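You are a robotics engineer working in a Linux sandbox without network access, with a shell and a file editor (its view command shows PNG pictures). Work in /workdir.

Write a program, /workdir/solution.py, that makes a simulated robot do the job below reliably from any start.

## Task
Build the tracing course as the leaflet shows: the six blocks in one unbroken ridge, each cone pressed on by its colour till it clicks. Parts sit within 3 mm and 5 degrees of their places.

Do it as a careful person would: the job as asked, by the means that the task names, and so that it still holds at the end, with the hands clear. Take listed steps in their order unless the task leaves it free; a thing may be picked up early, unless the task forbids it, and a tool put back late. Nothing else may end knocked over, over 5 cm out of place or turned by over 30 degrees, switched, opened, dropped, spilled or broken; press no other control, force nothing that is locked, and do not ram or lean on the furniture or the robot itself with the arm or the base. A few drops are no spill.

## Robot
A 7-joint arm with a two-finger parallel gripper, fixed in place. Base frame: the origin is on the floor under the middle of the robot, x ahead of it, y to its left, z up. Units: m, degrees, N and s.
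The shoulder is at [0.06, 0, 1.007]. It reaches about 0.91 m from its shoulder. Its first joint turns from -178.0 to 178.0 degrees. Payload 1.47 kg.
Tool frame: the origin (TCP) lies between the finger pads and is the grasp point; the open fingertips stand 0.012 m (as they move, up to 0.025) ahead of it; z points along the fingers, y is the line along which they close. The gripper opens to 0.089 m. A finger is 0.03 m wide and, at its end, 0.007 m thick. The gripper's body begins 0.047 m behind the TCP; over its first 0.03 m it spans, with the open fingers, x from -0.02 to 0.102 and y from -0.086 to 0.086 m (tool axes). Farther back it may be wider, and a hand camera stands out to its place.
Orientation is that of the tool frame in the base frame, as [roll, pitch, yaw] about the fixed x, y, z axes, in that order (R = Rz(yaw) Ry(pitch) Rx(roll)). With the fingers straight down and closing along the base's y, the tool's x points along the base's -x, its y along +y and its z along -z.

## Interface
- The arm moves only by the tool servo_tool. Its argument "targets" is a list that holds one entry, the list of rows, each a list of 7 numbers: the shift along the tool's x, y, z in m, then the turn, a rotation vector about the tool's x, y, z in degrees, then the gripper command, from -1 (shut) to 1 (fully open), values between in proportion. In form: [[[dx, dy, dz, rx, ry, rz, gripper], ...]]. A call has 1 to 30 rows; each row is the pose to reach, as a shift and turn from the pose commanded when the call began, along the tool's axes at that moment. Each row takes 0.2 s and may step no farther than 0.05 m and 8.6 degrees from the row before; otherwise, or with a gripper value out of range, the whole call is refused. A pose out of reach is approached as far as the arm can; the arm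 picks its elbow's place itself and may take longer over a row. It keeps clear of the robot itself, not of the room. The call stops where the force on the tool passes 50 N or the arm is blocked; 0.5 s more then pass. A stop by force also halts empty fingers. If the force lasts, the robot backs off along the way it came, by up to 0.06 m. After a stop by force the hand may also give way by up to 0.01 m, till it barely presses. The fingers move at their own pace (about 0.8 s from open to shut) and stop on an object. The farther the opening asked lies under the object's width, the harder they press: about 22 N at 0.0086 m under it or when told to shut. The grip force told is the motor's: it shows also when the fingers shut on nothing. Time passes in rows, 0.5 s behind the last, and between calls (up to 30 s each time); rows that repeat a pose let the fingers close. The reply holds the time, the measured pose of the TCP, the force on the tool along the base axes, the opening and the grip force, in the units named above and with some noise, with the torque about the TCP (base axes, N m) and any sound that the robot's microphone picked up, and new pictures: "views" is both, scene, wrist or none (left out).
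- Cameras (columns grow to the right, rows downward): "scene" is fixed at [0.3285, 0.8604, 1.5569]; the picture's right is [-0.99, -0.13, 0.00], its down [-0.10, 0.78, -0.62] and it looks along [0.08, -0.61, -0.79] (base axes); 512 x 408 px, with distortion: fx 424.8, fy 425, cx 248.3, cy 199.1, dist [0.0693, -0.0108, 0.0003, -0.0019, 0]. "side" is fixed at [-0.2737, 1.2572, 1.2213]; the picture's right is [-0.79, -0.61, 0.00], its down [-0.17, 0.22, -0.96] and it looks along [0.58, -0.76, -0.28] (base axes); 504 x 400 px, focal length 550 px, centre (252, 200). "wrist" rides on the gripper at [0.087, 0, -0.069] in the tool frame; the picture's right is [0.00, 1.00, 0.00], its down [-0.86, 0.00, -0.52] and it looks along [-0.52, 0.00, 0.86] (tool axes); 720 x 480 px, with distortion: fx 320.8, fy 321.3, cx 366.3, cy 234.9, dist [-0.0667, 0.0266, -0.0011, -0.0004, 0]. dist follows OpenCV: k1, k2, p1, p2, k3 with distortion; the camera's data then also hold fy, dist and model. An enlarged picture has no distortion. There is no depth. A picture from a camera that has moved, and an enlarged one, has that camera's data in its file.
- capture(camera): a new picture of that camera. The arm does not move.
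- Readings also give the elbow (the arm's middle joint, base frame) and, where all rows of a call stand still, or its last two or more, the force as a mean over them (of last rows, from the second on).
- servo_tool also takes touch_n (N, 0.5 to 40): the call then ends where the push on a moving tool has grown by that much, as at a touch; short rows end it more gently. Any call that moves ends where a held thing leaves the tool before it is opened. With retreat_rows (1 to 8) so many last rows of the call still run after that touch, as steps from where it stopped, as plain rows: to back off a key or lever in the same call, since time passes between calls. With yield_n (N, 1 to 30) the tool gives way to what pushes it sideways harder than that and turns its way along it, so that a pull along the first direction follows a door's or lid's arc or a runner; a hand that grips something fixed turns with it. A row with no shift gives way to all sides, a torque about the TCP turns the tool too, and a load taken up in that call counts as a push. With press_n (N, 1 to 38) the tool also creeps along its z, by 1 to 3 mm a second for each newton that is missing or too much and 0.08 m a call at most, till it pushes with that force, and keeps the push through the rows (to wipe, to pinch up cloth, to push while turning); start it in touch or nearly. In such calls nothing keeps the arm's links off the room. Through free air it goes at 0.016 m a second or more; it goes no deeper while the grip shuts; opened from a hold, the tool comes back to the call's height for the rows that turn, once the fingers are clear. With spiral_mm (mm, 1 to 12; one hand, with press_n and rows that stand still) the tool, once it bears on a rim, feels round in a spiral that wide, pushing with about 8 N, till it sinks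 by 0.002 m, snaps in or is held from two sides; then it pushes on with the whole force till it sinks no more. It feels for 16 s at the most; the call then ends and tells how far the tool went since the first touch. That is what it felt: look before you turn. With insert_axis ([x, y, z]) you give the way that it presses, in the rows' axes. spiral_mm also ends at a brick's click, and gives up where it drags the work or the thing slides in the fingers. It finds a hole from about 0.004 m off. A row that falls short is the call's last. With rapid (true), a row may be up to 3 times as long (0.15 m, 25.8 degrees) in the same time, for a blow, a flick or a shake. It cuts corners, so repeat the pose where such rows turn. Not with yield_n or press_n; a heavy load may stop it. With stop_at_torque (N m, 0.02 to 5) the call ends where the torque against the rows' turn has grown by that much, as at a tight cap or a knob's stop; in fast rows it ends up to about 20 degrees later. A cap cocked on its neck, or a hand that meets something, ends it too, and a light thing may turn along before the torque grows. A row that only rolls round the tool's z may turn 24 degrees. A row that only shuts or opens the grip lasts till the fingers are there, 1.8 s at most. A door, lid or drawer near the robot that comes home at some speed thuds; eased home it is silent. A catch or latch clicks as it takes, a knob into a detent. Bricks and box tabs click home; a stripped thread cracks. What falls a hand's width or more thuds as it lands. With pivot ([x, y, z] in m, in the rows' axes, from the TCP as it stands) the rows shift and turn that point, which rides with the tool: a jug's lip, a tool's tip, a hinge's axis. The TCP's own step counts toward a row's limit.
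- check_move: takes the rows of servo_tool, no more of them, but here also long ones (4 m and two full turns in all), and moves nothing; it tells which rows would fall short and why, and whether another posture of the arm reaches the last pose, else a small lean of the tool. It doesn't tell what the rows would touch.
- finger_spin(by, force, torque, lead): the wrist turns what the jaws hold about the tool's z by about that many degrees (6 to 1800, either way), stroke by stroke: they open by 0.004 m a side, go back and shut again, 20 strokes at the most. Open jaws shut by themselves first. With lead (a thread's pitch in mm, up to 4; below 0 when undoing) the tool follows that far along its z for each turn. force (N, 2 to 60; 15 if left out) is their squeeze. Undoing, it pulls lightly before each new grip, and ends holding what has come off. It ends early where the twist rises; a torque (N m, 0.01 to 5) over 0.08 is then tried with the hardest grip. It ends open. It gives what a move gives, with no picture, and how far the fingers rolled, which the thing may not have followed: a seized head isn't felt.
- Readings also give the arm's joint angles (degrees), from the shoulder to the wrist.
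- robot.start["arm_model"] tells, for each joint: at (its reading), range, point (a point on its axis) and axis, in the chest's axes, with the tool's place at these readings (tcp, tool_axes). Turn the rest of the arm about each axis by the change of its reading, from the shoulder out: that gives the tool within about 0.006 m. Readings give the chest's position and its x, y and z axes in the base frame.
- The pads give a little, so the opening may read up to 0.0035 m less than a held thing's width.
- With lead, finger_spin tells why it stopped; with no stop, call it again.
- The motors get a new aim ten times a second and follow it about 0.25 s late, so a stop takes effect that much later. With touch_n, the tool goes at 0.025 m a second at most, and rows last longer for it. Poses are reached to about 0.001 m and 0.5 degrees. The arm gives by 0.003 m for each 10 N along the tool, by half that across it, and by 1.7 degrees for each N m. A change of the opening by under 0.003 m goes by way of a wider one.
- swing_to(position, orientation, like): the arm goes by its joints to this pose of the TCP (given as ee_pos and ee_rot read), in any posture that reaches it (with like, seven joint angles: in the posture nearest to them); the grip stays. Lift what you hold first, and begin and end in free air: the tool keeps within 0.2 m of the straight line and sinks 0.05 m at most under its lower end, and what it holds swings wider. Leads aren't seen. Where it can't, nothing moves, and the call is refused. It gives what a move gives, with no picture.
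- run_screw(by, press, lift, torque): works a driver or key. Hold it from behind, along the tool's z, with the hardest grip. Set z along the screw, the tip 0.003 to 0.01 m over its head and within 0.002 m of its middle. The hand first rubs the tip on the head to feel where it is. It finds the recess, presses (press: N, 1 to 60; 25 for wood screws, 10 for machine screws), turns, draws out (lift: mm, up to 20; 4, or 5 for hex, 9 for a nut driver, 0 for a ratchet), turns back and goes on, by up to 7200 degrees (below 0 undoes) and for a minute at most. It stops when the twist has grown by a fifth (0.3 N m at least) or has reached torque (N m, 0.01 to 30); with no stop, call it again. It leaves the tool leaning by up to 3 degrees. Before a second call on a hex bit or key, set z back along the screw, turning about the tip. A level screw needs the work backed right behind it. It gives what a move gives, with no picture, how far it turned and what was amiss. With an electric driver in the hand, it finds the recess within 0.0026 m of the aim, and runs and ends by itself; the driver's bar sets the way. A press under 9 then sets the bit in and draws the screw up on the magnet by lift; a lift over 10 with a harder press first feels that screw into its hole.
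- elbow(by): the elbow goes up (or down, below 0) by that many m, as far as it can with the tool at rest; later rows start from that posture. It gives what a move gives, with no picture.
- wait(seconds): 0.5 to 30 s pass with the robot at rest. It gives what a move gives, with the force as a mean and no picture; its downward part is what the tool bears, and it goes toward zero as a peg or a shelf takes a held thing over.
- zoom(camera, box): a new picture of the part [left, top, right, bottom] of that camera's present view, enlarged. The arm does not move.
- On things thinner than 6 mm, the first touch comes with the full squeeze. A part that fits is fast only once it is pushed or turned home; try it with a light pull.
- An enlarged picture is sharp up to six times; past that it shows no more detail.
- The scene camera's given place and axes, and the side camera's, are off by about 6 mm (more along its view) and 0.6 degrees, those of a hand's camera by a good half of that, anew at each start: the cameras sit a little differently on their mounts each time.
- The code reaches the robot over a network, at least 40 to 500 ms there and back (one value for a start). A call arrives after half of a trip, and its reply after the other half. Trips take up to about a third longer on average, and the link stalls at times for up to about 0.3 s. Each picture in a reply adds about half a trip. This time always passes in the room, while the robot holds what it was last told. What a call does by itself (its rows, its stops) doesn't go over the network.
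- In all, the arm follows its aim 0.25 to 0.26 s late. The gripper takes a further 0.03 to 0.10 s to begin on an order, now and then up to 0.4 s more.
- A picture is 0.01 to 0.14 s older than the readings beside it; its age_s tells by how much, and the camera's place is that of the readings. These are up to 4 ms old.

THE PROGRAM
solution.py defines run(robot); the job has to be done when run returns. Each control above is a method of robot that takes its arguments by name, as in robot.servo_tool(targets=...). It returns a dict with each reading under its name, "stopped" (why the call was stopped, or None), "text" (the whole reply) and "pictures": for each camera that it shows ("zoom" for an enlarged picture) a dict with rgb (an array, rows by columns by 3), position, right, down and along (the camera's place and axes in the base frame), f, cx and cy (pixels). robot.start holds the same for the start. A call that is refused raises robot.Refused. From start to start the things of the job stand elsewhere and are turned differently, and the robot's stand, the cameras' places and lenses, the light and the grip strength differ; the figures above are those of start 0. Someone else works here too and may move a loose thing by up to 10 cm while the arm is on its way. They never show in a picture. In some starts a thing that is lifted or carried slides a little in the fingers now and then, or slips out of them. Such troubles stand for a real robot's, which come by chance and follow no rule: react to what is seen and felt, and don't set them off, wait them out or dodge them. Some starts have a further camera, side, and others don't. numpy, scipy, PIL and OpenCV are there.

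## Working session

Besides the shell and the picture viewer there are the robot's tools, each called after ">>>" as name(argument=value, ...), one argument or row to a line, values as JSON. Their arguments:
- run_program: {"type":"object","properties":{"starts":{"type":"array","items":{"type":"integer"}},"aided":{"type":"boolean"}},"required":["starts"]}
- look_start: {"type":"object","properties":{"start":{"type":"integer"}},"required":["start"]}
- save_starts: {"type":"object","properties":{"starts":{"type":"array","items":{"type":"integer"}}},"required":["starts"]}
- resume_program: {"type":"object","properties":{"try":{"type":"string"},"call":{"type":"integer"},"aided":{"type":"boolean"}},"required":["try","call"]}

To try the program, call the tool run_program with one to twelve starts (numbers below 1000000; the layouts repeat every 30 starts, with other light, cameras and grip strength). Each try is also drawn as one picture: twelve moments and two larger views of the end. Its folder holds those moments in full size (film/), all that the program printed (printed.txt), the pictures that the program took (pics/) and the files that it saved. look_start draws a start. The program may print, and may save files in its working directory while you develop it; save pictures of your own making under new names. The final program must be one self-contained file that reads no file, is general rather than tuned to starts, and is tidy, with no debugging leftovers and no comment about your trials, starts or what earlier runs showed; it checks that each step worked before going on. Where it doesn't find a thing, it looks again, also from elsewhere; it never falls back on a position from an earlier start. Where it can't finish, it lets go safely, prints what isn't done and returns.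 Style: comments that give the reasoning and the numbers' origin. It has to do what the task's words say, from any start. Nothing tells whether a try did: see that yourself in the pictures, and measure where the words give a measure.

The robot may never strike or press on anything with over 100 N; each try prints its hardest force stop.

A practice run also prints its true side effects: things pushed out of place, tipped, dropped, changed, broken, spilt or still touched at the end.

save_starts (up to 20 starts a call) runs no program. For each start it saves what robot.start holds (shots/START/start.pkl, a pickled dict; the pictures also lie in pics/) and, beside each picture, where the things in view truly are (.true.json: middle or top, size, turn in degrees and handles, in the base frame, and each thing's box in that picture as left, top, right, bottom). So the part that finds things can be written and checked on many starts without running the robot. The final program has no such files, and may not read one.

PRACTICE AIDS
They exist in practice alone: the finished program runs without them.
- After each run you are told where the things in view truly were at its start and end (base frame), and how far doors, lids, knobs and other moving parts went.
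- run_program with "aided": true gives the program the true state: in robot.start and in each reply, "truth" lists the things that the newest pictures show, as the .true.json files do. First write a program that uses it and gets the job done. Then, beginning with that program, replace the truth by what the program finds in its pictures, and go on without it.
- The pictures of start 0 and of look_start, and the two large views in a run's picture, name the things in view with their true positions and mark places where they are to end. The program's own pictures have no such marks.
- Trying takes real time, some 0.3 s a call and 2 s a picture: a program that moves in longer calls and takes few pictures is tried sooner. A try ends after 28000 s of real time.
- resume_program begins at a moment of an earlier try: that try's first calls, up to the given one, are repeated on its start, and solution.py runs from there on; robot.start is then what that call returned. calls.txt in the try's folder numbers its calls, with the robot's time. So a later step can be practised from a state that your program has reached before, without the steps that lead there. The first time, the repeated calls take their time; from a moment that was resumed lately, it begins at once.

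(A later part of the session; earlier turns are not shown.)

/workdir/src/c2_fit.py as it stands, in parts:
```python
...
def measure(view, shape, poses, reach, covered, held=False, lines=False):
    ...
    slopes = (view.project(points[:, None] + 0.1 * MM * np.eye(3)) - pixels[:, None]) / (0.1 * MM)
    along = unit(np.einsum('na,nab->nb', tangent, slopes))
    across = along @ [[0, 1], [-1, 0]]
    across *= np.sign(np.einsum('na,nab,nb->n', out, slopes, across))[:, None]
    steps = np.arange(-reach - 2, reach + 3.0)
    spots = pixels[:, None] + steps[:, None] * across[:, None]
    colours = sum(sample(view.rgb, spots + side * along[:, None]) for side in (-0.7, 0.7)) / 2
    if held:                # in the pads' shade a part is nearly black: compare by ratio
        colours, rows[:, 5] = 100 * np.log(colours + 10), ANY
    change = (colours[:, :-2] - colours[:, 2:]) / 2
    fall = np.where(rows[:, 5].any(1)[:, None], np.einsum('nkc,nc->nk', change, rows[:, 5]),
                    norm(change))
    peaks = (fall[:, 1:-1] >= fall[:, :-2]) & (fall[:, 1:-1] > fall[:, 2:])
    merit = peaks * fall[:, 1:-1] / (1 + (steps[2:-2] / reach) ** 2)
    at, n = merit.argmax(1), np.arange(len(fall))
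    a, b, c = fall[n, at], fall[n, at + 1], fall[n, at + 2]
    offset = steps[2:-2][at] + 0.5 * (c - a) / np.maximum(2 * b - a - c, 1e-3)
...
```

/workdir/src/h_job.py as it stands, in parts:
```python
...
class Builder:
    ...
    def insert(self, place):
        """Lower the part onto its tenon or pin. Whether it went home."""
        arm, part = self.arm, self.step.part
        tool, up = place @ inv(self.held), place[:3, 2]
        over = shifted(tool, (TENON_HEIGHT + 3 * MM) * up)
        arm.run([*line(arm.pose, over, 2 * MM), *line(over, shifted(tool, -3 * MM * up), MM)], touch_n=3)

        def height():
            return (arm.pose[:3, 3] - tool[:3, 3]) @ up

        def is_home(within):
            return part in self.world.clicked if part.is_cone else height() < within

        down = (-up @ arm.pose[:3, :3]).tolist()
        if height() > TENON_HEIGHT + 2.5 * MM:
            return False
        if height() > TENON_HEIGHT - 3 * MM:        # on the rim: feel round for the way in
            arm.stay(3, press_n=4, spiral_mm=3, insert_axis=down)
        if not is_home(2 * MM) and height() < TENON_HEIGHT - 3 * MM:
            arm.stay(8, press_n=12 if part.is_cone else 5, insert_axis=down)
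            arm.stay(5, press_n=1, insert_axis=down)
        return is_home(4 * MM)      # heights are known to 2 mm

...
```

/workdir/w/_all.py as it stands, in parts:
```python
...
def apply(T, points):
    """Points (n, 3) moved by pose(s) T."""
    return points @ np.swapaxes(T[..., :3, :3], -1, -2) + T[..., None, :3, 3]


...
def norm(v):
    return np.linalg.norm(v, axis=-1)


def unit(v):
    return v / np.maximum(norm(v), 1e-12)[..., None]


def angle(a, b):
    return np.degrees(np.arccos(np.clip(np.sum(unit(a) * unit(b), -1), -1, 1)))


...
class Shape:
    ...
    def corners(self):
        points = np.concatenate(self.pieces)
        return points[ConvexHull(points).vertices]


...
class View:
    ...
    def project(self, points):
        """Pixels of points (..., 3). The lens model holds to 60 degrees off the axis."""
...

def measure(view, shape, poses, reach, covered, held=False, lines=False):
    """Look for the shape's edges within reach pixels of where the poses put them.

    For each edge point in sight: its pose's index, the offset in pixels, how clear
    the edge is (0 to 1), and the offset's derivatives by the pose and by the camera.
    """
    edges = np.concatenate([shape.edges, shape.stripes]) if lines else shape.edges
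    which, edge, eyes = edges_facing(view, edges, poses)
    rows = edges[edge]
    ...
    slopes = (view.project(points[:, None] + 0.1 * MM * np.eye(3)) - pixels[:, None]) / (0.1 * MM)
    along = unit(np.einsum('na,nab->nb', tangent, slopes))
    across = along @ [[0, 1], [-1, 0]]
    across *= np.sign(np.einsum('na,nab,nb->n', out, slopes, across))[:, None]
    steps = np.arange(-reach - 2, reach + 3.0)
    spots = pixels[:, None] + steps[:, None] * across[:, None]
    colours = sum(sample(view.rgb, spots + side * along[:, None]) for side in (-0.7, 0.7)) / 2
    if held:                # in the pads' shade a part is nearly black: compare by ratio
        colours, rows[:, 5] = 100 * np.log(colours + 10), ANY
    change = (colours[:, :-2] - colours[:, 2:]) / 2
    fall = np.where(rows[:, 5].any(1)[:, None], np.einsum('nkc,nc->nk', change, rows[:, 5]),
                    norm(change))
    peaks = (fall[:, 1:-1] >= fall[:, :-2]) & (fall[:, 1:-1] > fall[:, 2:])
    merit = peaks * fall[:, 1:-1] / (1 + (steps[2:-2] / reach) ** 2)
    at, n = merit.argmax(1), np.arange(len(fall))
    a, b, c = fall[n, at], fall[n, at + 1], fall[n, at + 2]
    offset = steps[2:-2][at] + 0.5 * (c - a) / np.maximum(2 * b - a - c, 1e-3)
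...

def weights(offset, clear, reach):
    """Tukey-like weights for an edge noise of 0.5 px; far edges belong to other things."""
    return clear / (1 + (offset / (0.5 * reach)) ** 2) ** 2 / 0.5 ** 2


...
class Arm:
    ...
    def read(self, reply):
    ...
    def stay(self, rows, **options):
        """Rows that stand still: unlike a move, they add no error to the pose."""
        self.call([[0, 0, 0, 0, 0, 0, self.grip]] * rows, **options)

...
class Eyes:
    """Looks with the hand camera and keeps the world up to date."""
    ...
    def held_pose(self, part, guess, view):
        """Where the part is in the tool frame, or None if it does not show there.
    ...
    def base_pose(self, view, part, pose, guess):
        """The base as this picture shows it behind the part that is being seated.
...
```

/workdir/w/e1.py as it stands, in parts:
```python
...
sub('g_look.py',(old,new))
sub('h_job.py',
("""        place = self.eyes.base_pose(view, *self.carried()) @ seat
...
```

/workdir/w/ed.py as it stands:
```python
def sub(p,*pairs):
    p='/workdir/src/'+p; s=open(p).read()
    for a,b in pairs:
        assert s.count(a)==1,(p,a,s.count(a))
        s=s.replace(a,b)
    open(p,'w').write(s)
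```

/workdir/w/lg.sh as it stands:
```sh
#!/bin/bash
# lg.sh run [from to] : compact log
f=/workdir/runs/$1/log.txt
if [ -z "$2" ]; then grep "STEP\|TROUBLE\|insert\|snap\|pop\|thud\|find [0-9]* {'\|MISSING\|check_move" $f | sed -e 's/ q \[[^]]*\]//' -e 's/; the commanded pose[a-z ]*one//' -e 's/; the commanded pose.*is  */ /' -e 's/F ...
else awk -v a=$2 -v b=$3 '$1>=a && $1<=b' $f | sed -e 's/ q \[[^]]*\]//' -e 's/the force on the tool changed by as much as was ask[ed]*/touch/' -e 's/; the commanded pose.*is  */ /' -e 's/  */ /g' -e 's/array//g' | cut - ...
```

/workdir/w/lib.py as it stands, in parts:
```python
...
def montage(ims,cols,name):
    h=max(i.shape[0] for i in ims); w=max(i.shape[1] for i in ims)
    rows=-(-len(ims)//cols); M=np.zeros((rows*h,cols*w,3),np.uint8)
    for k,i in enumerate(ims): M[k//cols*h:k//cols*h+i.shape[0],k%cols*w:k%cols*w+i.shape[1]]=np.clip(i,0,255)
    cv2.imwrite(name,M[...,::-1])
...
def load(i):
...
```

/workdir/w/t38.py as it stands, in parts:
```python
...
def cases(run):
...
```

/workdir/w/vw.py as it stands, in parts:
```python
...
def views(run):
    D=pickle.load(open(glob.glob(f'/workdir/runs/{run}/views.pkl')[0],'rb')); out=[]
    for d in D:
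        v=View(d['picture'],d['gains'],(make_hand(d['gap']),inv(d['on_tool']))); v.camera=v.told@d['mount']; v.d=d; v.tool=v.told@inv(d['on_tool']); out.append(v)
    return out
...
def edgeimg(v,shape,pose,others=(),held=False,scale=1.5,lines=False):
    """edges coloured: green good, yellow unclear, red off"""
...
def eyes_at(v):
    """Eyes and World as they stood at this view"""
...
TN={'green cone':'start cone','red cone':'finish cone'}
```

>>> resume_program(
  try="022_start81",
  call=211,
)

```text
start 81: the program ran to its end; ended at 382 s after 4 calls; force stops 0; side effects: course start is still touched; picture: runs/030_start81/film.png
truly, at the start (base frame, m): course base middle [0.462, 0.398, 0.762], turned 88.0 degrees; ramp block middle [0.277, 0.377, 0.757], turned 98.0 degrees; arch block middle [0.555, 0.492, 0.775], turned -82.0 degrees; step block middle [0.432, 0.665, 0.757], turned -77.0 degrees; hollow block middle [0.594, 0.331, 0.777], turned -179.0 degrees; peak block middle [0.328, 0.515, 0.781], turned -152.0 degrees; wave block middle [0.604, 0.477, 0.769], turned 61.0 degrees; start cone middle [0.48, 0.64, 0.762], turned -10.0 degrees; finish cone middle [0.307, 0.423, 0.774], turned -16.0 degrees
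truly, at the end (base frame, m): course base middle [0.462, 0.398, 0.762], turned 88.0 degrees; ramp block middle [0.46, 0.311, 0.779], turned 89.0 degrees; arch block middle [0.46, 0.346, 0.785], turned 89.0 degrees; step block middle [0.462, 0.38, 0.788], turned 89.0 degrees; hollow block middle [0.463, 0.415, 0.788], turned 88.0 degrees; peak block middle [0.464, 0.45, 0.792], turned 88.0 degrees; wave block middle [0.465, 0.485, 0.78], turned 88.0 degrees; start cone middle [0.46, 0.272, 0.794], turned 175.0 degrees; finish cone middle [0.307, 0.423, 0.774], turned -16.0 degrees; course kit board middle [0.45, 0.45, 0.746], turned -90.0 degrees; course leaflet middle [0.742, 0.46, 0.873], turned -92.0 degrees; green t-shirt middle [0.64, -0.093, 0.765]
[0.4591 0.2728 0.8026] [-0.35510696240813705, -0.01468360353038961, 0.9347103492722374]
8 {'press_n': 4, 'yield_n': 1} 2.2 [ 0.3  0.  -0.1] [0.1 0.2 0. ] [-0.91, -0.22, 3.74] None None
8 {'press_n': 4, 'yield_n': 1} 4.5 [ 0.4  0.  -0.1] [0.1 0.2 0. ] [-0.12, 0.31, 4.01] None None
8 {'press_n': 4, 'yield_n': 1} 6.7 [ 0.5 -0.1 -0.1] [0.1 0.2 0. ] [-0.06, 0.27, 3.88] None None
8 {'press_n': 4, 'yield_n': 1} 8.9 [ 0.5 -0.1 -0.1] [0.1 0.2 0. ] [0.13, 0.44, 3.75] None None
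```

```bash
cd /workdir/w && export OMP_NUM_THREADS=1 OPENBLAS_NUM_THREADS=1 && cat > t39.py <<'E'
from t38 import *
rows=[]
for run in sys.argv[1:]:
    try: C=cases(run)
    except Exception: continue
    for v0,v,pos,rel,vi in C:
        e,w,P=eyes_at(v); c=P[v.d['held'][0]]
        if not c.is_cone: continue
        if v0.d['held'] is None or norm(v0.tool[:3,3]-v.tool[:3,3])<.01: continue
        b0=e.base_pose(v0,c,v0.tool@v.d['held'][1],w.base_pose)
        h=e.held_pose(c,v.d['held'][1],v); b=e.base_pose(v,c,v.tool@h,b0)
        x=unit(v.tool[:3,0]*[1,1,0]); R=np.c_[x,np.cross(Z,x),Z]
        tb=v.d['truth']['course base']['centre']; eb=R.T@(apply(b,np.array([[0,0,-.001]]))[0]-tb)
        t=v.d['truth'][TN[c.name]]; ep=R.T@(apply(v.tool@h,np.array([[0,0,.022]]))[0]-t['centre'])
        e0=R.T@(apply(v0.tool@v0.d['held'][1],np.array([[0,0,.022]]))[0]-v0.d['truth'][TN[c.name]]['centre'])
        tilt=angle(v.tool[:3,2],-Z)*np.sign(v.tool[2,0])
        print(run,vi,c.name[:3],'tilt %3.0f'%tilt,'row %4.1f'%(b[:3,0]@x),'rel',rel[:2],'before',e0*1e3,'part',ep*1e3,'base',eb*1e3,'diff',(ep-eb)*1e3,'lean %.1f/%d'%(np.degrees((v.tool@h)[:3,2]@x),t['tilt']),flush=True)
E
(python3 t39.py $(cd ../runs; ls -d 020* 021_start4[034]) > o1.txt &) ; python3 t39.py $(cd ../runs; ls -d 021_start4[6-9] 021_start5* 022*) > o2.txt; sleep 5; cat o1.txt o2.txt | cut -c5- | sort -k5,5n
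```

```text
start86 47 red tilt -31 row  1.0 rel [ 0.2 -1. ] before [ 1.  -0.5 -0.1] part [ 0.7 -0.1  0.3] base [0.2 0.  0.4] diff [ 0.5 -0.1 -0.1] lean 0.7/1
start56 41 red tilt -30 row  1.0 rel [-0.  -0.9] before [ 0.2 -1.5  0.3] part [-0.3 -0.1  0.2] base [0.3 0.2 0.2] diff [-0.6 -0.3  0. ] lean 0.2/0
start59 38 red tilt -27 row  1.0 rel [0.2 1.1] before [ 0.   0.8 -0.6] part [-2.  -0.6 -1.1] base [-1.8  0.2 -0.3] diff [-0.2 -0.8 -0.8] lean 0.2/3
start33 33 gre tilt -20 row -1.0 rel [ 0.8 -1.9] before [-0.5 -1.3  0.1] part [-1.3 -1.3 -0.6] base [-0.9 -1.   0. ] diff [-0.4 -0.2 -0.7] lean 0.1/1
start85 39 gre tilt -20 row -0.9 rel [1.6 0.1] before [-0.7  0.3 -0.6] part [-1.9 -1.3 -0.3] base [ 0.4 -1.1  0.3] diff [-2.3 -0.2 -0.6] lean -0.3/1
start86 43 gre tilt -20 row -1.0 rel [-0.2 -0.9] before [-1.5 -0.6 -0.6] part [-1.5 -0.8  0. ] base [-1.2 -0.3  0.3] diff [-0.3 -0.5 -0.2] lean -0.5/0
start35 35 gre tilt -19 row -1.0 rel [0.9 0.1] before [-1.   0.5 -2.2] part [-1.8  0.2 -0.2] base [-0.1  1.  -0.4] diff [-1.7 -0.8  0.2] lean -0.7/1
start56 37 gre tilt -19 row -1.0 rel [-0.3  0.4] before [-2.5 -0.  -0.4] part [-2.7  0.7 -0. ] base [-1.3  1.2  0.4] diff [-1.4 -0.5 -0.4] lean -0.7/1
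start40 38 red tilt  -5 row  1.0 rel [ 1.7 -0.6] before [-1.   0.6 -0.6] part [-1.3 -0.9 -0.1] base [ 0.3 -0.2  0.5] diff [-1.6 -0.7 -0.6] lean 3.7/4
start34 49 red tilt  -1 row  1.0 rel [1.8 0.6] before [ 0.4  0.  -0.1] part [-2.4 -1.8 -0.5] base [-0.4 -1.1  1.8] diff [-2.1 -0.7 -2.3] lean 0.0/0
start36 51 gre tilt  -1 row -1.0 rel [ 1.2 -1.2] before [ 0.4 -1.7 -0.1] part [-0.5 -2.2  0.8] base [-0.1 -0.8  1.8] diff [-0.4 -1.4 -1. ] lean 0.2/1
start44 31 gre tilt  -1 row -1.0 rel [0.8 0.5] before [-1.2 -0.1 -1.1] part [-0.3 -1.  -0.8] base [ 0.8 -0.5 -0.5] diff [-1.1 -0.5 -0.3] lean 0.7/1
start58 39 red tilt  -1 row  1.0 rel [ 1.2 -0.8] before [ 0.1 -0.3 -0.2] part [-0.5  0.8 -1.5] base [-0.  -0.5 -0. ] diff [-0.5  1.3 -1.4] lean 1.0/1
start60 46 red tilt  -1 row  1.0 rel [ 0.2 -0.5] before [-0.7 -0.7 -0.5] part [-1.1 -1.7 -0.4] base [-1.1 -0.9  0.2] diff [-0.1 -0.8 -0.5] lean -0.1/1
start72 45 red tilt  -1 row  1.0 rel [ 1.7 -0.9] before [ 0.2 -1.1 -2. ] part [-0.  -0.3 -1.6] base [ 1.1  0.2 -0.4] diff [-1.2 -0.5 -1.1] lean 0.1/1
start75 37 red tilt  -1 row  1.0 rel [0.9 0.3] before [-1.6  0.2 -0.4] part [-0.9 -2.2 -0.1] base [ 0.3 -1.1  1.3] diff [-1.2 -1.1 -1.4] lean 0.4/0
start77 51 red tilt  -1 row  1.0 rel [ 0.2 -1.4] before [-1.  -0.9 -0.8] part [-1.  -1.1 -1.1] base [-0.2 -1.3 -0.1] diff [-0.7  0.2 -1. ] lean 0.2/1
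start84 42 red tilt  -1 row  1.0 rel [ 0.9 -0.3] before [-1.   0.4  1.1] part [-3.3  0.1 -1.3] base [-0.4  0.2  0.6] diff [-2.9 -0.1 -1.9] lean 0.8/1
start33 37 red tilt   0 row  1.0 rel [0.9 0.1] before [-0.1 -0.5 -0.2] part [-0.7 -0.3 -0.4] base [0.1 0.7 0.5] diff [-0.8 -1.  -0.9] lean -0.3/1
start34 45 gre tilt   0 row -1.0 rel [1.7 1.9] before [-0.1  1.1 -0. ] part [-0.  -0.3  0.6] base [1.  0.  1.5] diff [-1.1 -0.3 -0.9] lean -0.4/1
start36 55 red tilt   0 row  1.0 rel [0.7 0.1] before [-0.2 -0.3  0.9] part [-1.4 -1.   0.1] base [0.1 0.3 1.3] diff [-1.4 -1.3 -1.2] lean -0.4/1
start38 45 red tilt  -0 row  1.0 rel [0.3 2. ] before [ 0.3  1.1 -0.8] part [-0.4 -0.5  0.8] base [-0.6 -0.7  0.2] diff [0.2 0.2 0.6] lean 0.6/0
start39 35 red tilt   0 row  1.0 rel [0.3 1. ] before [-0.6  1.2 -1.3] part [-0.7 -0.3 -1.3] base [-0.4  0.  -1.2] diff [-0.2 -0.3 -0.1] lean -0.2/1
start45 37 red tilt  -0 row  1.0 rel [0.9 0.7] before [-0.   0.5 -0.1] part [-1.  -1.7 -0.4] base [ 0.  -0.8  1. ] diff [-1.1 -0.9 -1.4] lean 0.1/1
start47 43 red tilt  -0 row  1.0 rel [1.8 0.1] before [ 1.  -0.4 -0.8] part [-0.8 -0.2 -1.1] base [-0.4  0.2 -0.8] diff [-0.4 -0.4 -0.3] lean 0.3/0
start48 31 gre tilt  -0 row -1.0 rel [-0.2 -0.9] before [-1.3 -1.4  0.3] part [-1.5 -0.9 -0.7] base [-1.  -0.6  0.4] diff [-0.5 -0.3 -1.1] lean -0.1/0
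start50 35 red tilt  -0 row  1.0 rel [ 0.7 -0.4] before [-0.8 -0.6 -0.6] part [-1.4 -1.1 -1. ] base [-0.1 -1.5  0.5] diff [-1.3  0.4 -1.5] lean -0.3/1
start51 79 red tilt   0 row  1.0 rel [0.4 0.4] before [0.4 0.1 0.4] part [ 0.5 -0.1  0.5] base [0.7 0.  0.7] diff [-0.2 -0.2 -0.2] lean -0.8/1
start77 47 gre tilt   0 row -1.0 rel [1.6 0.2] before [-0.7 -0.1 -1.9] part [-1.6  0.3 -1.7] base [-0.1  0.4 -0.5] diff [-1.5 -0.2 -1.3] lean -0.7/1
start85 43 red tilt   0 row  1.0 rel [-0.   1.2] before [-1.4  1.1  0. ] part [-2.  -0.4 -1. ] base [-1.1 -0.6  0.5] diff [-0.9  0.2 -1.4] lean -0.2/1
start87 34 gre tilt   0 row -1.0 rel [2.2 0.8] before [-0.6  1.2 -0.2] part [-1.7  1.3 -2.2] base [ 0.3  0.9 -0. ] diff [-2.   0.3 -2.2] lean -0.4/1
start87 38 red tilt  -0 row  1.0 rel [1.9 0.2] before [-1.4 -0.  -0.8] part [-2.3 -0.  -1.7] base [-0.2 -0.8  0.6] diff [-2.1  0.8 -2.3] lean -0.2/1
start38 41 gre tilt   1 row -1.0 rel [0.9 0.7] before [-0.7 -0.2  0. ] part [-1.4 -1.2 -0.4] base [-0.6 -1.5  0.4] diff [-0.8  0.2 -0.7] lean -0.8/1
start43 36 red tilt   1 row  1.0 rel [2.7 0.2] before [-1.6  0.4 -2.8] part [-2.8 -0.4 -3.3] base [-0.   1.2 -0.6] diff [-2.8 -1.7 -2.8] lean -0.4/1
start44 35 red tilt   1 row  1.0 rel [-0.1  2. ] before [-0.7  0.9 -0.2] part [-1.6 -0.  -0.9] base [0.4 0.4 0.4] diff [-2.  -0.4 -1.3] lean -0.4/1
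start46 78 red tilt   1 row  1.0 rel [1.2 1.7] before [-2.2  1.2  1.7] part [-2.5 -1.5 -0.8] base [-0.4  0.3  1.6] diff [-2.1 -1.8 -2.3] lean -0.4/0
start47 39 gre tilt   1 row -1.0 rel [1.2 0.1] before [-0.1  0.1 -1.8] part [-2.2 -0.4 -2.3] base [-0.6 -0.1 -1.2] diff [-1.6 -0.3 -1.1] lean -1.2/1
start48 35 red tilt   1 row  1.0 rel [ 0.1 -0. ] before [-1.  -0.3  0.2] part [-0.4  0.3  0.4] base [0.3 1.1 0.5] diff [-0.7 -0.8 -0.1] lean -0.2/1
start49 31 gre tilt   1 row -1.0 rel [ 3.3 -0.8] before [-0.1 -1.3 -0.6] part [-1.9 -0.6 -1.6] base [ 0.6 -0.4  0.1] diff [-2.4 -0.3 -1.8] lean -0.9/1
start76 49 red tilt   1 row  1.0 rel [-0.3 -0.6] before [-2.3 -1.  -0.2] part [-2.1 -1.8 -0.4] base [-0.7 -1.4  0.2] diff [-1.4 -0.3 -0.6] lean -0.4/1
start81 42 red tilt   1 row  1.0 rel [ 1.3 -1.2] before [ 1.1 -1.2 -0.6] part [-1.3 -0.6 -0.1] base [-0.4 -1.   1. ] diff [-0.9  0.4 -1. ] lean -0.8/1
start40 34 gre tilt   5 row -1.0 rel [-0.8  0.3] before [-2.2  0.4 -0.2] part [-1.3 -1.  -0.3] base [-0.3  0.5  0.7] diff [-1.  -1.5 -1. ] lean -4.2/5
start35 39 red tilt   9 row  1.0 rel [-0.3 -1.5] before [-2.3 -1.4 -1. ] part [-1.5 -2.1 -1. ] base [-0.7 -1.2  0.3] diff [-0.8 -0.8 -1.3] lean 0.5/1
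start49 37 red tilt   9 row  1.0 rel [-1.7  0.2] before [0.2 0.3 1.6] part [0.6 0.7 0.5] base [-0.2 -0.2  0.7] diff [ 0.8  1.  -0.2] lean 0.8/0
start39 31 gre tilt  10 row -1.0 rel [0.1 0.4] before [ 0.6  0.4 -1.6] part [ 0.5 -0.7 -0.4] base [ 0.6 -1.  -0.1] diff [-0.1  0.3 -0.3] lean 0.7/1
start50 31 gre tilt  10 row -1.0 rel [1.5 0.2] before [-0.2  0.3 -0.7] part [-0.8  0.3 -0.6] base [0.2 1.1 0.6] diff [-1.  -0.8 -1.1] lean 0.1/0
start58 35 gre tilt  10 row -1.0 rel [-0.9 -1.1] before [-0.6 -0.4 -0.6] part [0.  0.3 0.9] base [-0.8 -0.7 -0.3] diff [0.8 1.1 1.2] lean -0.6/2
start59 34 gre tilt  10 row -1.0 rel [2.3 0.5] before [ 2.1  0.5 -0.7] part [ 0.3 -0.6 -1.3] base [ 1.8 -0.8 -0.2] diff [-1.5  0.2 -1.1] lean 0.2/0
start51 75 gre tilt  19 row -1.0 rel [4.1 0.9] before [-0.3  0.8 -0.3] part [-1.   0.3 -0.8] base [0.3 0.5 1.1] diff [-1.2 -0.2 -1.8] lean 0.3/0
start72 41 gre tilt  20 row -1.0 rel [-0.3 -0.3] before [-1.4 -0.5 -1.4] part [-1.4  0.7 -1.3] base [-0.3  1.1 -0.7] diff [-1.  -0.4 -0.6] lean 0.3/0
start76 45 gre tilt  20 row -1.0 rel [-0.4  0.9] before [-1.   0.7 -1.2] part [-0.8  0.9 -1.3] base [ 0.3  1.2 -0. ] diff [-1.2 -0.3 -1.3] lean 0.1/1
start81 38 gre tilt  20 row -1.0 rel [2.  1.3] before [ 0.4  0.6 -0.5] part [ 0.1  1.4 -0. ] base [0.5 2.  0.7] diff [-0.4 -0.6 -0.7] lean 0.4/0
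start84 38 gre tilt  21 row -1.0 rel [ 2.2 -0.1] before [2.  0.3 0.1] part [ 0.6 -0.9  0.1] base [1.6 0.4 1. ] diff [-1.1 -1.3 -0.8] lean -1.5/2
start45 33 gre tilt  27 row -0.9 rel [0.9 1.5] before [0.8 1.  0.1] part [-0.3 -0.5  0.2] base [0.5 0.2 0. ] diff [-0.7 -0.8  0.2] lean 0.1/2
start75 33 gre tilt  30 row -0.9 rel [-1.2 -0.1] before [-0.5 -0.5 -0.3] part [-0.5 -2.8 -0.3] base [0.4 0.3 0.8] diff [-0.9 -3.1 -1.1] lean 0.1/1
start60 42 gre tilt  50 row  0.9 rel [-0.1 -1. ] before [ 0.4 -1.2 -0.3] part [-0.1 -1.1  1. ] base [-0.4 -1.9  0.1] diff [0.4 0.8 0.9] lean 0.3/1
```

```bash
cd /workdir/w && export OMP_NUM_THREADS=1 OPENBLAS_NUM_THREADS=1 && cat > t40.py <<'E'
from vw import *
ims=[]
for a in sys.argv[1:]:
    run,i=a.split(':'); v=views(run)[int(i)]; e,w,P=eyes_at(v); c=P[v.d['held'][0]]
    h=e.held_pose(c,v.d['held'][1],v); p=v.project(apply(v.tool@h,c.centre[None]))[0]
    im=edgeimg(v,c,v.tool@h,(),True,4); x,y=(p*4).astype(int); ims.append(im[y-260:y+260,x-170:x+170])
montage(ims,4,'m.png')
E
python3 t40.py 022_start84:42 022_start87:34 022_start87:38 021_start43:36 021_start49:31 020_start38:45 020_start51:79 022_start85:39
```

```text
(no output)
```

View /workdir/w/m.png

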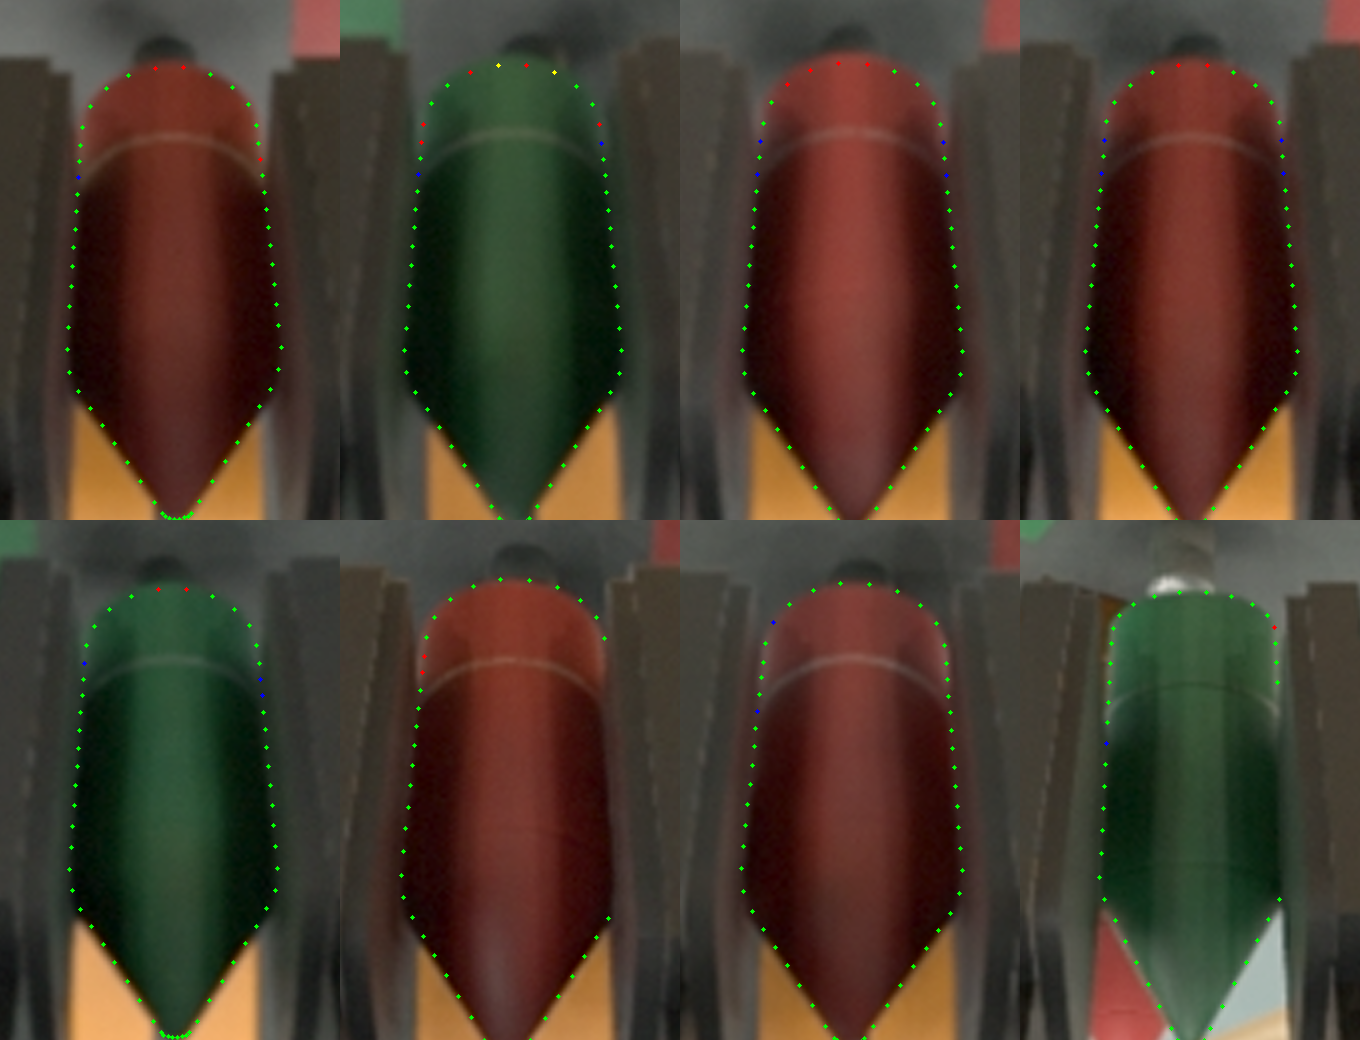

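```bash
cd /workdir/w && export OMP_NUM_THREADS=1 OPENBLAS_NUM_THREADS=1 && cat > t41.py <<'E'
# held_pose variants: chain hover -> low, error against the truth
from vw import *
import inspect,textwrap
np.set_printoptions(precision=1,suppress=True,linewidth=200)
G=Eyes.held_pose.__globals__; src=open('_all.py').read()
ms=src[src.index('def measure('):src.index('def weights(')]
old='100 * np.log(colours + 10)'
VAR={'log':old,'mean':'100 * colours / (colours.mean(1, keepdims=True) + 10)',
     'box':'100 * colours / (ndimage.uniform_filter1d(colours, 9, 1) + 10)'}
M={}
for k,s in VAR.items(): exec(ms.replace(old,s),G); M[k]=G['measure']
J=G['judge']; cap={}
def spy(*a,**k): s=J(*a,**k); cap['s']=s.copy(); return s
G['judge']=spy
rows=[]
for run in sys.argv[2:]:
    try: V=views(run)
    except Exception: continue
    prev=None
    for i,v in enumerate(V):
        if not v.d['held']: prev=None; continue
        e,w,P=eyes_at(v); c=P[v.d['held'][0]]; t=v.d['truth'][TN.get(c.name,c.name)]
        x=unit(v.tool[:3,0]*[1,1,0]); R=np.c_[x,np.cross(Z,x),Z]; mid=(c.corners.max(0)+c.corners.min(0))[None]/2
        r=dict(run=run,i=i,part=c.name,first=prev is None,kin=R.T@(apply(v.tool@v.d['held'][1],mid)[0]-t['centre']))
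        new={}
        for k in VAR:
            G['measure']=M[k]; g=v.d['held'][1] if prev is None else prev[k]
            h=e.held_pose(c,g,v); new[k]=g if h is None else h
            r[k]=(None if h is None else R.T@(apply(v.tool@h,mid)[0]-t['centre']),cap['s'][0],cap['s'][1:].max())
        prev=new; rows.append(r)
pickle.dump(rows,open(sys.argv[1],'wb'))
E
(python3 t41.py a.pkl $(cd ../runs; ls -d 020* 021_start4[034] 017_start2*) &) ; time python3 t41.py b.pkl $(cd ../runs; ls -d 021_start4[6-9] 021_start5* 022*); sleep 30; ls -la a.pkl b.pkl
```

```text
-rw-r--r-- 1 agent agent 116096 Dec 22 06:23 a.pkl
-rw-r--r-- 1 agent agent 118330 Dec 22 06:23 b.pkl
real	3m43.327s
user	3m39.893s
sys	0m2.014s
```

```bash
cd /workdir/w && cat > t42.py <<'E'
import pickle,numpy as np
np.set_printoptions(precision=2,suppress=True,linewidth=200)
R=pickle.load(open('a.pkl','rb'))+pickle.load(open('b.pkl','rb'))
K=[k for k in R[0] if k not in('run','i','part','first','kin')]
for grp in ('block','cone'):
  for first in (True,False):
    S=[r for r in R if grp in r['part'] and r['first']==first]
    print(grp,'first' if first else 'later',len(S))
    for k in ['kin']+K:
        E=np.array([r[k] if k=='kin' else r[k][0] for r in S if k=='kin' or r[k][0] is not None])*1e3
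        ok=np.linalg.norm(E,axis=1)<6
        print('  ',k,'none',len(S)-len(E),'gross',(~ok).sum(),'mean',E[ok].mean(0),'sd',E[ok].std(0),'' if k=='kin' else np.percentile([max(r[k][1:]) for r in S],[1,5,50]))
for r in R:
    if any(r[k][0] is None or np.linalg.norm(r[k][0])>.0045 for k in K) or np.linalg.norm(r['kin'])>.005:
        print(r['run'],r['i'],r['part'],'kin',(r['kin']*1e3).round(),*[f"| {k} {None if r[k][0] is None else (r[k][0]*1e3).round(1)} {r[k][1]:.2f} {r[k][2]:.2f}" for k in K])
E
python3 t42.py
```

```text
block first 255
   kin none 0 gross 5 mean [-0.53 -0.03  0.38] sd [1.01 0.88 0.97] 
   log none 1 gross 0 mean [-0.8  -0.38 -0.31] sd [0.97 0.71 0.87] [0.68 0.77 1.32]
   mean none 1 gross 0 mean [-0.52 -0.39 -0.02] sd [0.88 0.71 0.82] [0.74 0.81 1.32]
   box none 1 gross 0 mean [-0.64 -0.38 -0.14] sd [0.98 0.71 0.89] [0.64 0.77 1.27]
block later 211
   kin none 0 gross 1 mean [-0.8  -0.48 -0.25] sd [0.88 0.67 0.89] 
   log none 1 gross 0 mean [-0.48 -0.48 -0.06] sd [0.85 0.68 0.91] [0.77 1.02 1.32]
   mean none 1 gross 0 mean [-0.4  -0.48  0.09] sd [0.8  0.68 0.87] [0.8  1.05 1.33]
   box none 1 gross 0 mean [-0.41 -0.48  0.04] sd [0.83 0.68 0.89] [0.77 0.99 1.31]
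cone first 78
   kin none 0 gross 1 mean [-0.41  0.07 -0.48] sd [1.15 0.8  0.83] 
   log none 1 gross 0 mean [-0.98 -0.4  -0.7 ] sd [1.  0.8 0.9] [0.6  0.71 0.76]
   mean none 1 gross 0 mean [-0.66 -0.39 -0.33] sd [0.84 0.8  0.81] [0.63 0.72 0.76]
   box none 1 gross 0 mean [-0.84 -0.4  -0.52] sd [0.88 0.8  0.83] [0.55 0.68 0.75]
cone later 78
   kin none 0 gross 1 mean [-0.93 -0.55 -0.45] sd [0.95 0.82 0.98] 
   log none 1 gross 0 mean [-0.88 -0.58 -0.58] sd [0.94 0.83 1.01] [0.57 0.69 0.76]
   mean none 1 gross 0 mean [-0.46 -0.55 -0.05] sd [0.79 0.82 0.88] [0.6  0.7  0.76]
   box none 1 gross 0 mean [-0.73 -0.57 -0.34] sd [0.86 0.82 0.96] [0.47 0.66 0.75]
020_start36 24 step block kin [-23.   2.  32.] | log None -0.09 0.27 | mean None -0.13 0.31 | box None -0.10 0.25
020_start36 25 step block kin [-32.  -1.  26.] | log None -0.01 0.36 | mean None -0.06 0.38 | box None 0.05 0.40
020_start38 34 wave block kin [-0.  0.  0.] | log [-4.7 -0.1 -1.5] -0.06 0.63 | mean [-1.6 -0.7  1. ] 0.32 0.71 | box [-2.3 -0.3  0.3] 0.22 0.63
020_start51 24 step block kin [-1.  0.  7.] | log [-0.3  0.1 -1.2] 0.46 1.07 | mean [-0.6  0.1 -1.3] 0.45 1.06 | box [-0.6  0.1 -1.3] 0.43 1.04
020_start51 28 hollow block kin [-1. -0. 21.] | log [ 0.4 -0.  -1. ] -0.17 1.20 | mean [ 0.6 -0.  -0.4] -0.14 1.21 | box [1.  0.  0.2] -0.18 1.10
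021_start43 32 green cone kin [-2. -1. -3.] | log [-2.4 -1.  -3.7] 0.69 0.69 | mean [-0.6 -0.9 -2.4] 0.72 0.72 | box [-1.7 -1.  -3.1] 0.66 0.69
021_start47 26 hollow block kin [ 2. -0. 16.] | log [ 0.3 -0.5 -0.6] 0.24 1.19 | mean [ 0.3 -0.5 -0.4] 0.12 1.19 | box [ 0.3 -0.5 -0.5] 0.30 1.16
021_start58 28 wave block kin [-1. -1.  0.] | log [-3.7  0.3 -0.6] 0.66 0.72 | mean [-1.9  0.1  0.1] 0.68 0.74 | box [-4.8  0.1 -2.2] 0.58 0.72
022_start76 28 hollow block kin [-3. -1.  4.] | log [-0.5 -1.9 -0.3] 0.05 0.81 | mean [-0.1 -1.9  0.3] 0.04 0.81 | box [-0.5 -1.9 -0.2] 0.07 0.73
022_start76 32 hollow block kin [-1. -1. 13.] | log [-0.5 -1.6 -0.5] 0.31 1.18 | mean [-0.3 -1.6 -0.2] 0.35 1.18 | box [-0.5 -1.6 -0.3] 0.31 1.18
022_start77 38 green cone kin [-13.  -1.  19.] | log None -0.13 0.27 | mean None -0.08 0.36 | box None -0.13 0.28
022_start77 39 green cone kin [-13.  -3.   1.] | log None -0.01 0.31 | mean None -0.04 0.31 | box None -0.09 0.24
```

```bash
cd /workdir/w && export OMP_NUM_THREADS=1 OPENBLAS_NUM_THREADS=1 && python3 - <<'E'
from ed import sub
sub('c2_fit.py',("100 * np.log(colours + 10), ANY","100 * colours / (colours.mean(1, keepdims=True) + 10), ANY"))
sub('h_job.py',("""        if height() > TENON_HEIGHT - 3 * MM:        # on the rim: feel round for the way in
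            arm.stay(3, press_n=4, spiral_mm=3, insert_axis=down)
        if not is_home(2 * MM) and height() < TENON_HEIGHT - 3 * MM:
""","""        # On the rim, first let the chamfer lead it in: a spiral can drag the loose base.
        if on_rim():
            arm.stay(20, press_n=4, yield_n=1, insert_axis=down)
        if on_rim():
            arm.stay(3, press_n=4, spiral_mm=3, insert_axis=down)
        if not (on_rim() or is_home(2 * MM)):
"""),
("""        def is_home(within):""","""        def on_rim():
            return height() > TENON_HEIGHT - 3 * MM

        def is_home(within):"""))
E
./lg.sh 022_start86 206 230 | grep -v "view\|judge"; ./lg.sh 022_start76 236 278 | grep -v "view\|judge"; ./lg.sh 022_start87 250 290 | grep -v "view\|judge" | tail -14; ./lg.sh 022_start77 378 400 | grep -v "view"
```

```text
 206.9 #101 servo 5 [431.4 281.2 870.7] F [-0.4 0.4 0.6] gap 0.0325 L 64 0 miss [ 0.4 -0.7 0.7] 0.0 
 206.9 base [0.5 0.1 0.3] [-0.1 -0.1 -0.1]
 206.9 confirm step block moved [-0.3 -0.3 0.4] [ 0.5 -0.1 -0.1] err [-0.9 -1.2 1.5] tilt 1/1
 206.9 STEP hollow block park 0 0 22
 215.3 #104 servo 23 [563.7 257.1 874.8] F [-0.7 -0.2 0.6] gap 0.0325 L 136 170 miss [-1.2 0.1 0.3] 0.5 
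 219.0 #105 servo 15 [638.6 200. 865.9] F [0.5 0.7 0.3] gap 0.0325 L 94 95 miss [ 0.3 -0.6 -0.2] 0.2 
 219.0 confirm hollow block moved [ 0.8 0.7 -0.6] [ 0.2 -0.1 0.2] err [-0.1 -0.2 1.7] tilt 90/90
 222.8 #107 servo 14 {'touch_n': 4} [638.3 201.3 810.6] F [-0.2 -0.5 -1.1] gap 0.0325 L 55 0 miss [-0.7 0.1 -0.1] 0.3 
 225.0 #108 servo 8 {'touch_n': 4} [639.1 201.6 782.6] F [-0.2 -0.4 -1.1] gap 0.0325 L 28 0 miss [ 0.1 0.4 -0.1] 0.3 
 226.5 #109 servo 4 {'touch_n': 4} [638.9 201.3 773.1] F [-0.2 0.6 -0.5] gap 0.0325 L 10 0 miss [-0.1 0. 0.4] 0.5 
 228.0 #110 servo 2 [638.8 201.3 773. ] F [-0.3 -0.1 0. ] gap 0.0 L 0 0 miss [-0.1 0. -0.1] 0.0 
 228.0 TROUBLE the hollow block is not gripped right
 229.5 #111 servo 2 [638.8 201.3 773. ] F [0.2 0. 0. ] gap 0.0318 L 0 0 miss [0. 0. 0.] 0.0 
 236.6 #126 servo 22 [332. 443.9 867.9] F [-0.1 0.2 0.3] gap 0.0316 L 21 163 miss [-0. 0. -0.6] 0.3 
 238.1 #127 servo 4 [334.4 449.7 865.7] F [0. 0.8 0.4] gap 0.0316 L 7 18 miss [ 0.1 -0.3 0.4] 0.4 
 238.1 confirm step block moved [-2.3 -0.3 -0.3] [ 0.1 0.4 -0. ] err [-0.8 -0.4 0.2] tilt 0/0
 240.8 #129 servo 9 {'touch_n': 4} [332.3 450.2 831.2] F [-0.4 0. 0.1] gap 0.0316 L 35 1 miss [0. 0.8 0. ] 0.4 
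 243.0 #130 servo 8 {'touch_n': 4} [331.9 448.9 802.7] F [ 0. 0.3 -0.1] gap 0.0316 L 28 0 miss [-0.4 -0.6 -0.5] 0.4 
 244.5 #131 servo 4 {'touch_n': 4} [331.9 450.1 793.5] F [ 0.5 -0.2 -0.2] gap 0.0316 L 10 0 miss [-0.4 0.6 0.3] 0.3 
 245.9 #132 servo 2 [331.9 450. 793.5] F [-0. 0.2 0.1] gap 0.022 L 0 0 miss [ 0. -0.1 0. ] 0.0 
 247.3 #133 servo 3 [331.6 449.4 814.6] F [ 0.1 -1. -1.1] gap 0.022 L 21 0 miss [-0.3 -0.5 0.6] 0.1 
 251.1 #135 servo 15 [465.5 395.4 881.7] F [-0.3 0.3 -1.4] gap 0.022 L 159 92 miss [ 1.7 1.3 -1.1] 0.4 
 251.1 held (([1.1, 0.6, 1.4]), ([-0. , 0.4, 0.1]), 'err [-0. 0. -1.] tilt 1/1')
 251.1 base [-0.8 -0.3 -0.4] [-0. 0. -0.]
 253.7 #137 servo 7 {'touch_n': 4} [463.4 392.7 860.1] F [ 0.3 0.1 -0.9] gap 0.022 L 22 1 miss [-0.6 -0.1 -0.2] 0.2 
 256.0 #138 servo 8 {'touch_n': 4} [464. 392.8 832.5] F [-0.6 -0.7 -0.7] gap 0.022 L 28 0 miss [0.1 0. 0.2] 0.2 
 257.6 #139 servo 5 {'touch_n': 4} [463.4 391.8 822.3] F [ 0.1 -0.7 -0.9] gap 0.022 L 10 0 miss [-0.4 -1. -0. ] 0.3 
 257.6 held (([ 1.3, -0.1, -0.3]), ([0.1, 0.8, 0.1]), 'err [-0.9 -0.3 -1.1] tilt 1/0')
 257.6 base [-0.2 0.1 -0.1] [0.2 0. 0. ]
 260.0 #141 servo 20 {'touch_n': 3} [464.4 396.3 818.2] F [ 0. -2.1 -1.1] gap 0.022 stopped in row 6: touch 
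 260.0 insert False rel [ 0.6 0.4 12.2] [-0.2 -0.4 -0.3]
 261.2 #142 servo 3 {'touch_n': 8} [463.8 394.8 821.3] F [-0.9 0.1 -0.7] gap 0.022 L 5 1 miss [ 0. 1.1 -0.6] 0.5 
 261.2 held (([ 0.1, -0. , 0.1]), ([0.1, 0.2, 0.1]), 'err [-0.6 -1. -1.2] tilt 0/1')
 261.2 base [0.2 0.1 0.2] [ 0.1 0. -0. ]
 264.6 #144 servo 19 {'touch_n': 3} [463.8 395.7 813.6] F [-0.5 -0.2 1.3] gap 0.022 stopped in row 11: touch 
 268.6 #145 servo 3 {'press_n': 4, 'spiral_mm': 3} [464. 395.7 805.6] F [ 0.4 -1.6 2.5] gap 0.022 stopped in row 3: it sank and bears again, or is held from two sides; 
 268.6 insert True rel [ 1.1 0.5 -0.7] [ 0.5 -0.7 -0.4]
 269.8 #146 servo 2 [464. 395.7 805.6] F [0.1 0.1 0. ] gap 0.0328 L 0 0 miss [0. 0. 0.] 0.0 
 271.4 #147 servo 5 [463.9 395.6 866. ] F [-0.2 -0.1 0.5] gap 0.0328 L 60 0 miss [ 0.3 -0.1 0.4] 0.1 
 271.4 base [ 0.1 -0. -0.2] [ 0.1 -0. 0. ]
 271.4 confirm step block moved [-0.3 0.2 0.4] [ 0. -0.1 -0.3] err [-0.9 0.6 -0. ] tilt 0/0
 271.4 STEP hollow block park 0 0 34
 274.9 #149 servo 2 [463.8 395.7 865. ] F [ 0.1 0.1 -0. ] gap 0.0445 L 0 0 miss [-0.1 0.1 -1. ] 0.1 
 275.4 #159 servo 21 {'touch_n': 3} [457.9 200. 808.8] F [-1.2 -2.7 -0.4] gap 0.022 stopped in row 5: touch 
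 275.4 insert False rel [ 1.3 -0.5 12.9] [ 0. -0.3 -0.2]
 276.4 #160 servo 2 {'touch_n': 8} [458.9 200.1 812.3] F [ 0.4 -0.8 -0.1] gap 0.022 L 4 0 miss [0.6 1.9 0.4] 0.6 
 276.4 held (([ 0.1, -0. , 0. ]), ([ 0. , 0.1, -0. ]), 'err [ 0.7 -1.8 1.4] tilt 1/1')
 276.4 base [-0.2 -0.2 -0. ] [ 0.2 0. -0. ]
 278.8 #162 servo 20 {'touch_n': 3} [459.1 199.5 806.1] F [ 0. -0.5 -0.9] gap 0.022 stopped in row 6: touch 
 282.9 #163 servo 3 {'press_n': 4, 'spiral_mm': 3} [458.9 199.3 797. ] F [-0.1 -1.9 2.4] gap 0.022 stopped in row 3: it sank and bears again, or is held from two sides; 
 282.9 insert True rel [2.1 0.4 1.1] [-0.5 -0. 0.3]
 284.1 #164 servo 2 [458.9 199.3 797. ] F [ 0.2 -0.1 0.1] gap 0.0317 L 0 0 miss [0. 0. 0.] 0.0 
 285.7 #165 servo 5 [458.7 199.5 865.8] F [-0.4 0.7 0.2] gap 0.0317 L 69 0 miss [-0.6 0.2 -0.3] 0.0 
 285.7 base [0.2 0.2 0.5] [-0. -0.1 -0.1]
 285.7 confirm wave block moved [-0.2 -0.1 0.1] [-0. 0.2 0.8] err [0. 0.2 0.5] tilt 0/0
 285.7 STEP green cone seat 0 0 19
 287.7 #167 servo 2 [458.9 199.7 866.9] F [-0.1 0.4 -0.3] gap 0.0288 L 0 0 miss [0.2 0.2 1.1] 0.1 
 379.3 #196 servo 5 {'touch_n': 4} [ 449.7 -442.4 784.5] F [ 0.5 -0.5 0.5] gap 0.0288 L 10 0 miss [-0.5 -0.6 0.5] 0.3 
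 380.7 #197 servo 2 [ 449.7 -442.4 784.6] F [ 0.3 -0.1 0.4] gap 0.0189 L 0 0 miss [0. 0. 0.1] 0.0 
 382.1 #198 servo 3 [ 449.6 -442.5 806.9] F [-0.1 -0.5 -0.7] gap 0.0189 L 22 0 miss [-0.2 -0.2 0.7] 0.0 
 387.0 #200 servo 19 [ 277. -332.3 853.1] F [ 0.7 0.2 -0.7] gap 0.0177 L 211 132 miss [ 1.2 -0.9 -0.3] 0.3 
 387.0 judge green cone 55 0.27
 387.0 held None
 387.0 TROUBLE the green cone does not show in the fingers
 389.0 #202 servo 3 [ 276.9 -331.9 874.6] F [-0.2 0. -0.9] gap 0.0177 L 21 0 miss [-0.1 0.7 0.8] 0.0 
 394.1 #204 servo 20 [ 450. -442.4 825.8] F [0.4 0.1 0.2] gap 0.0177 L 211 132 miss [-0.4 -0.4 -0.4] 0.2 
 394.1 judge green cone 55 0.20
 394.1 held None
 394.1 TROUBLE the green cone does not show in the fingers
 399.5 #206 servo 30 {'touch_n': 2} [ 450.6 -442. 807.3] F [ 0. -0.6 0.5] gap 0.0177 stopped in row 20: touch 
```

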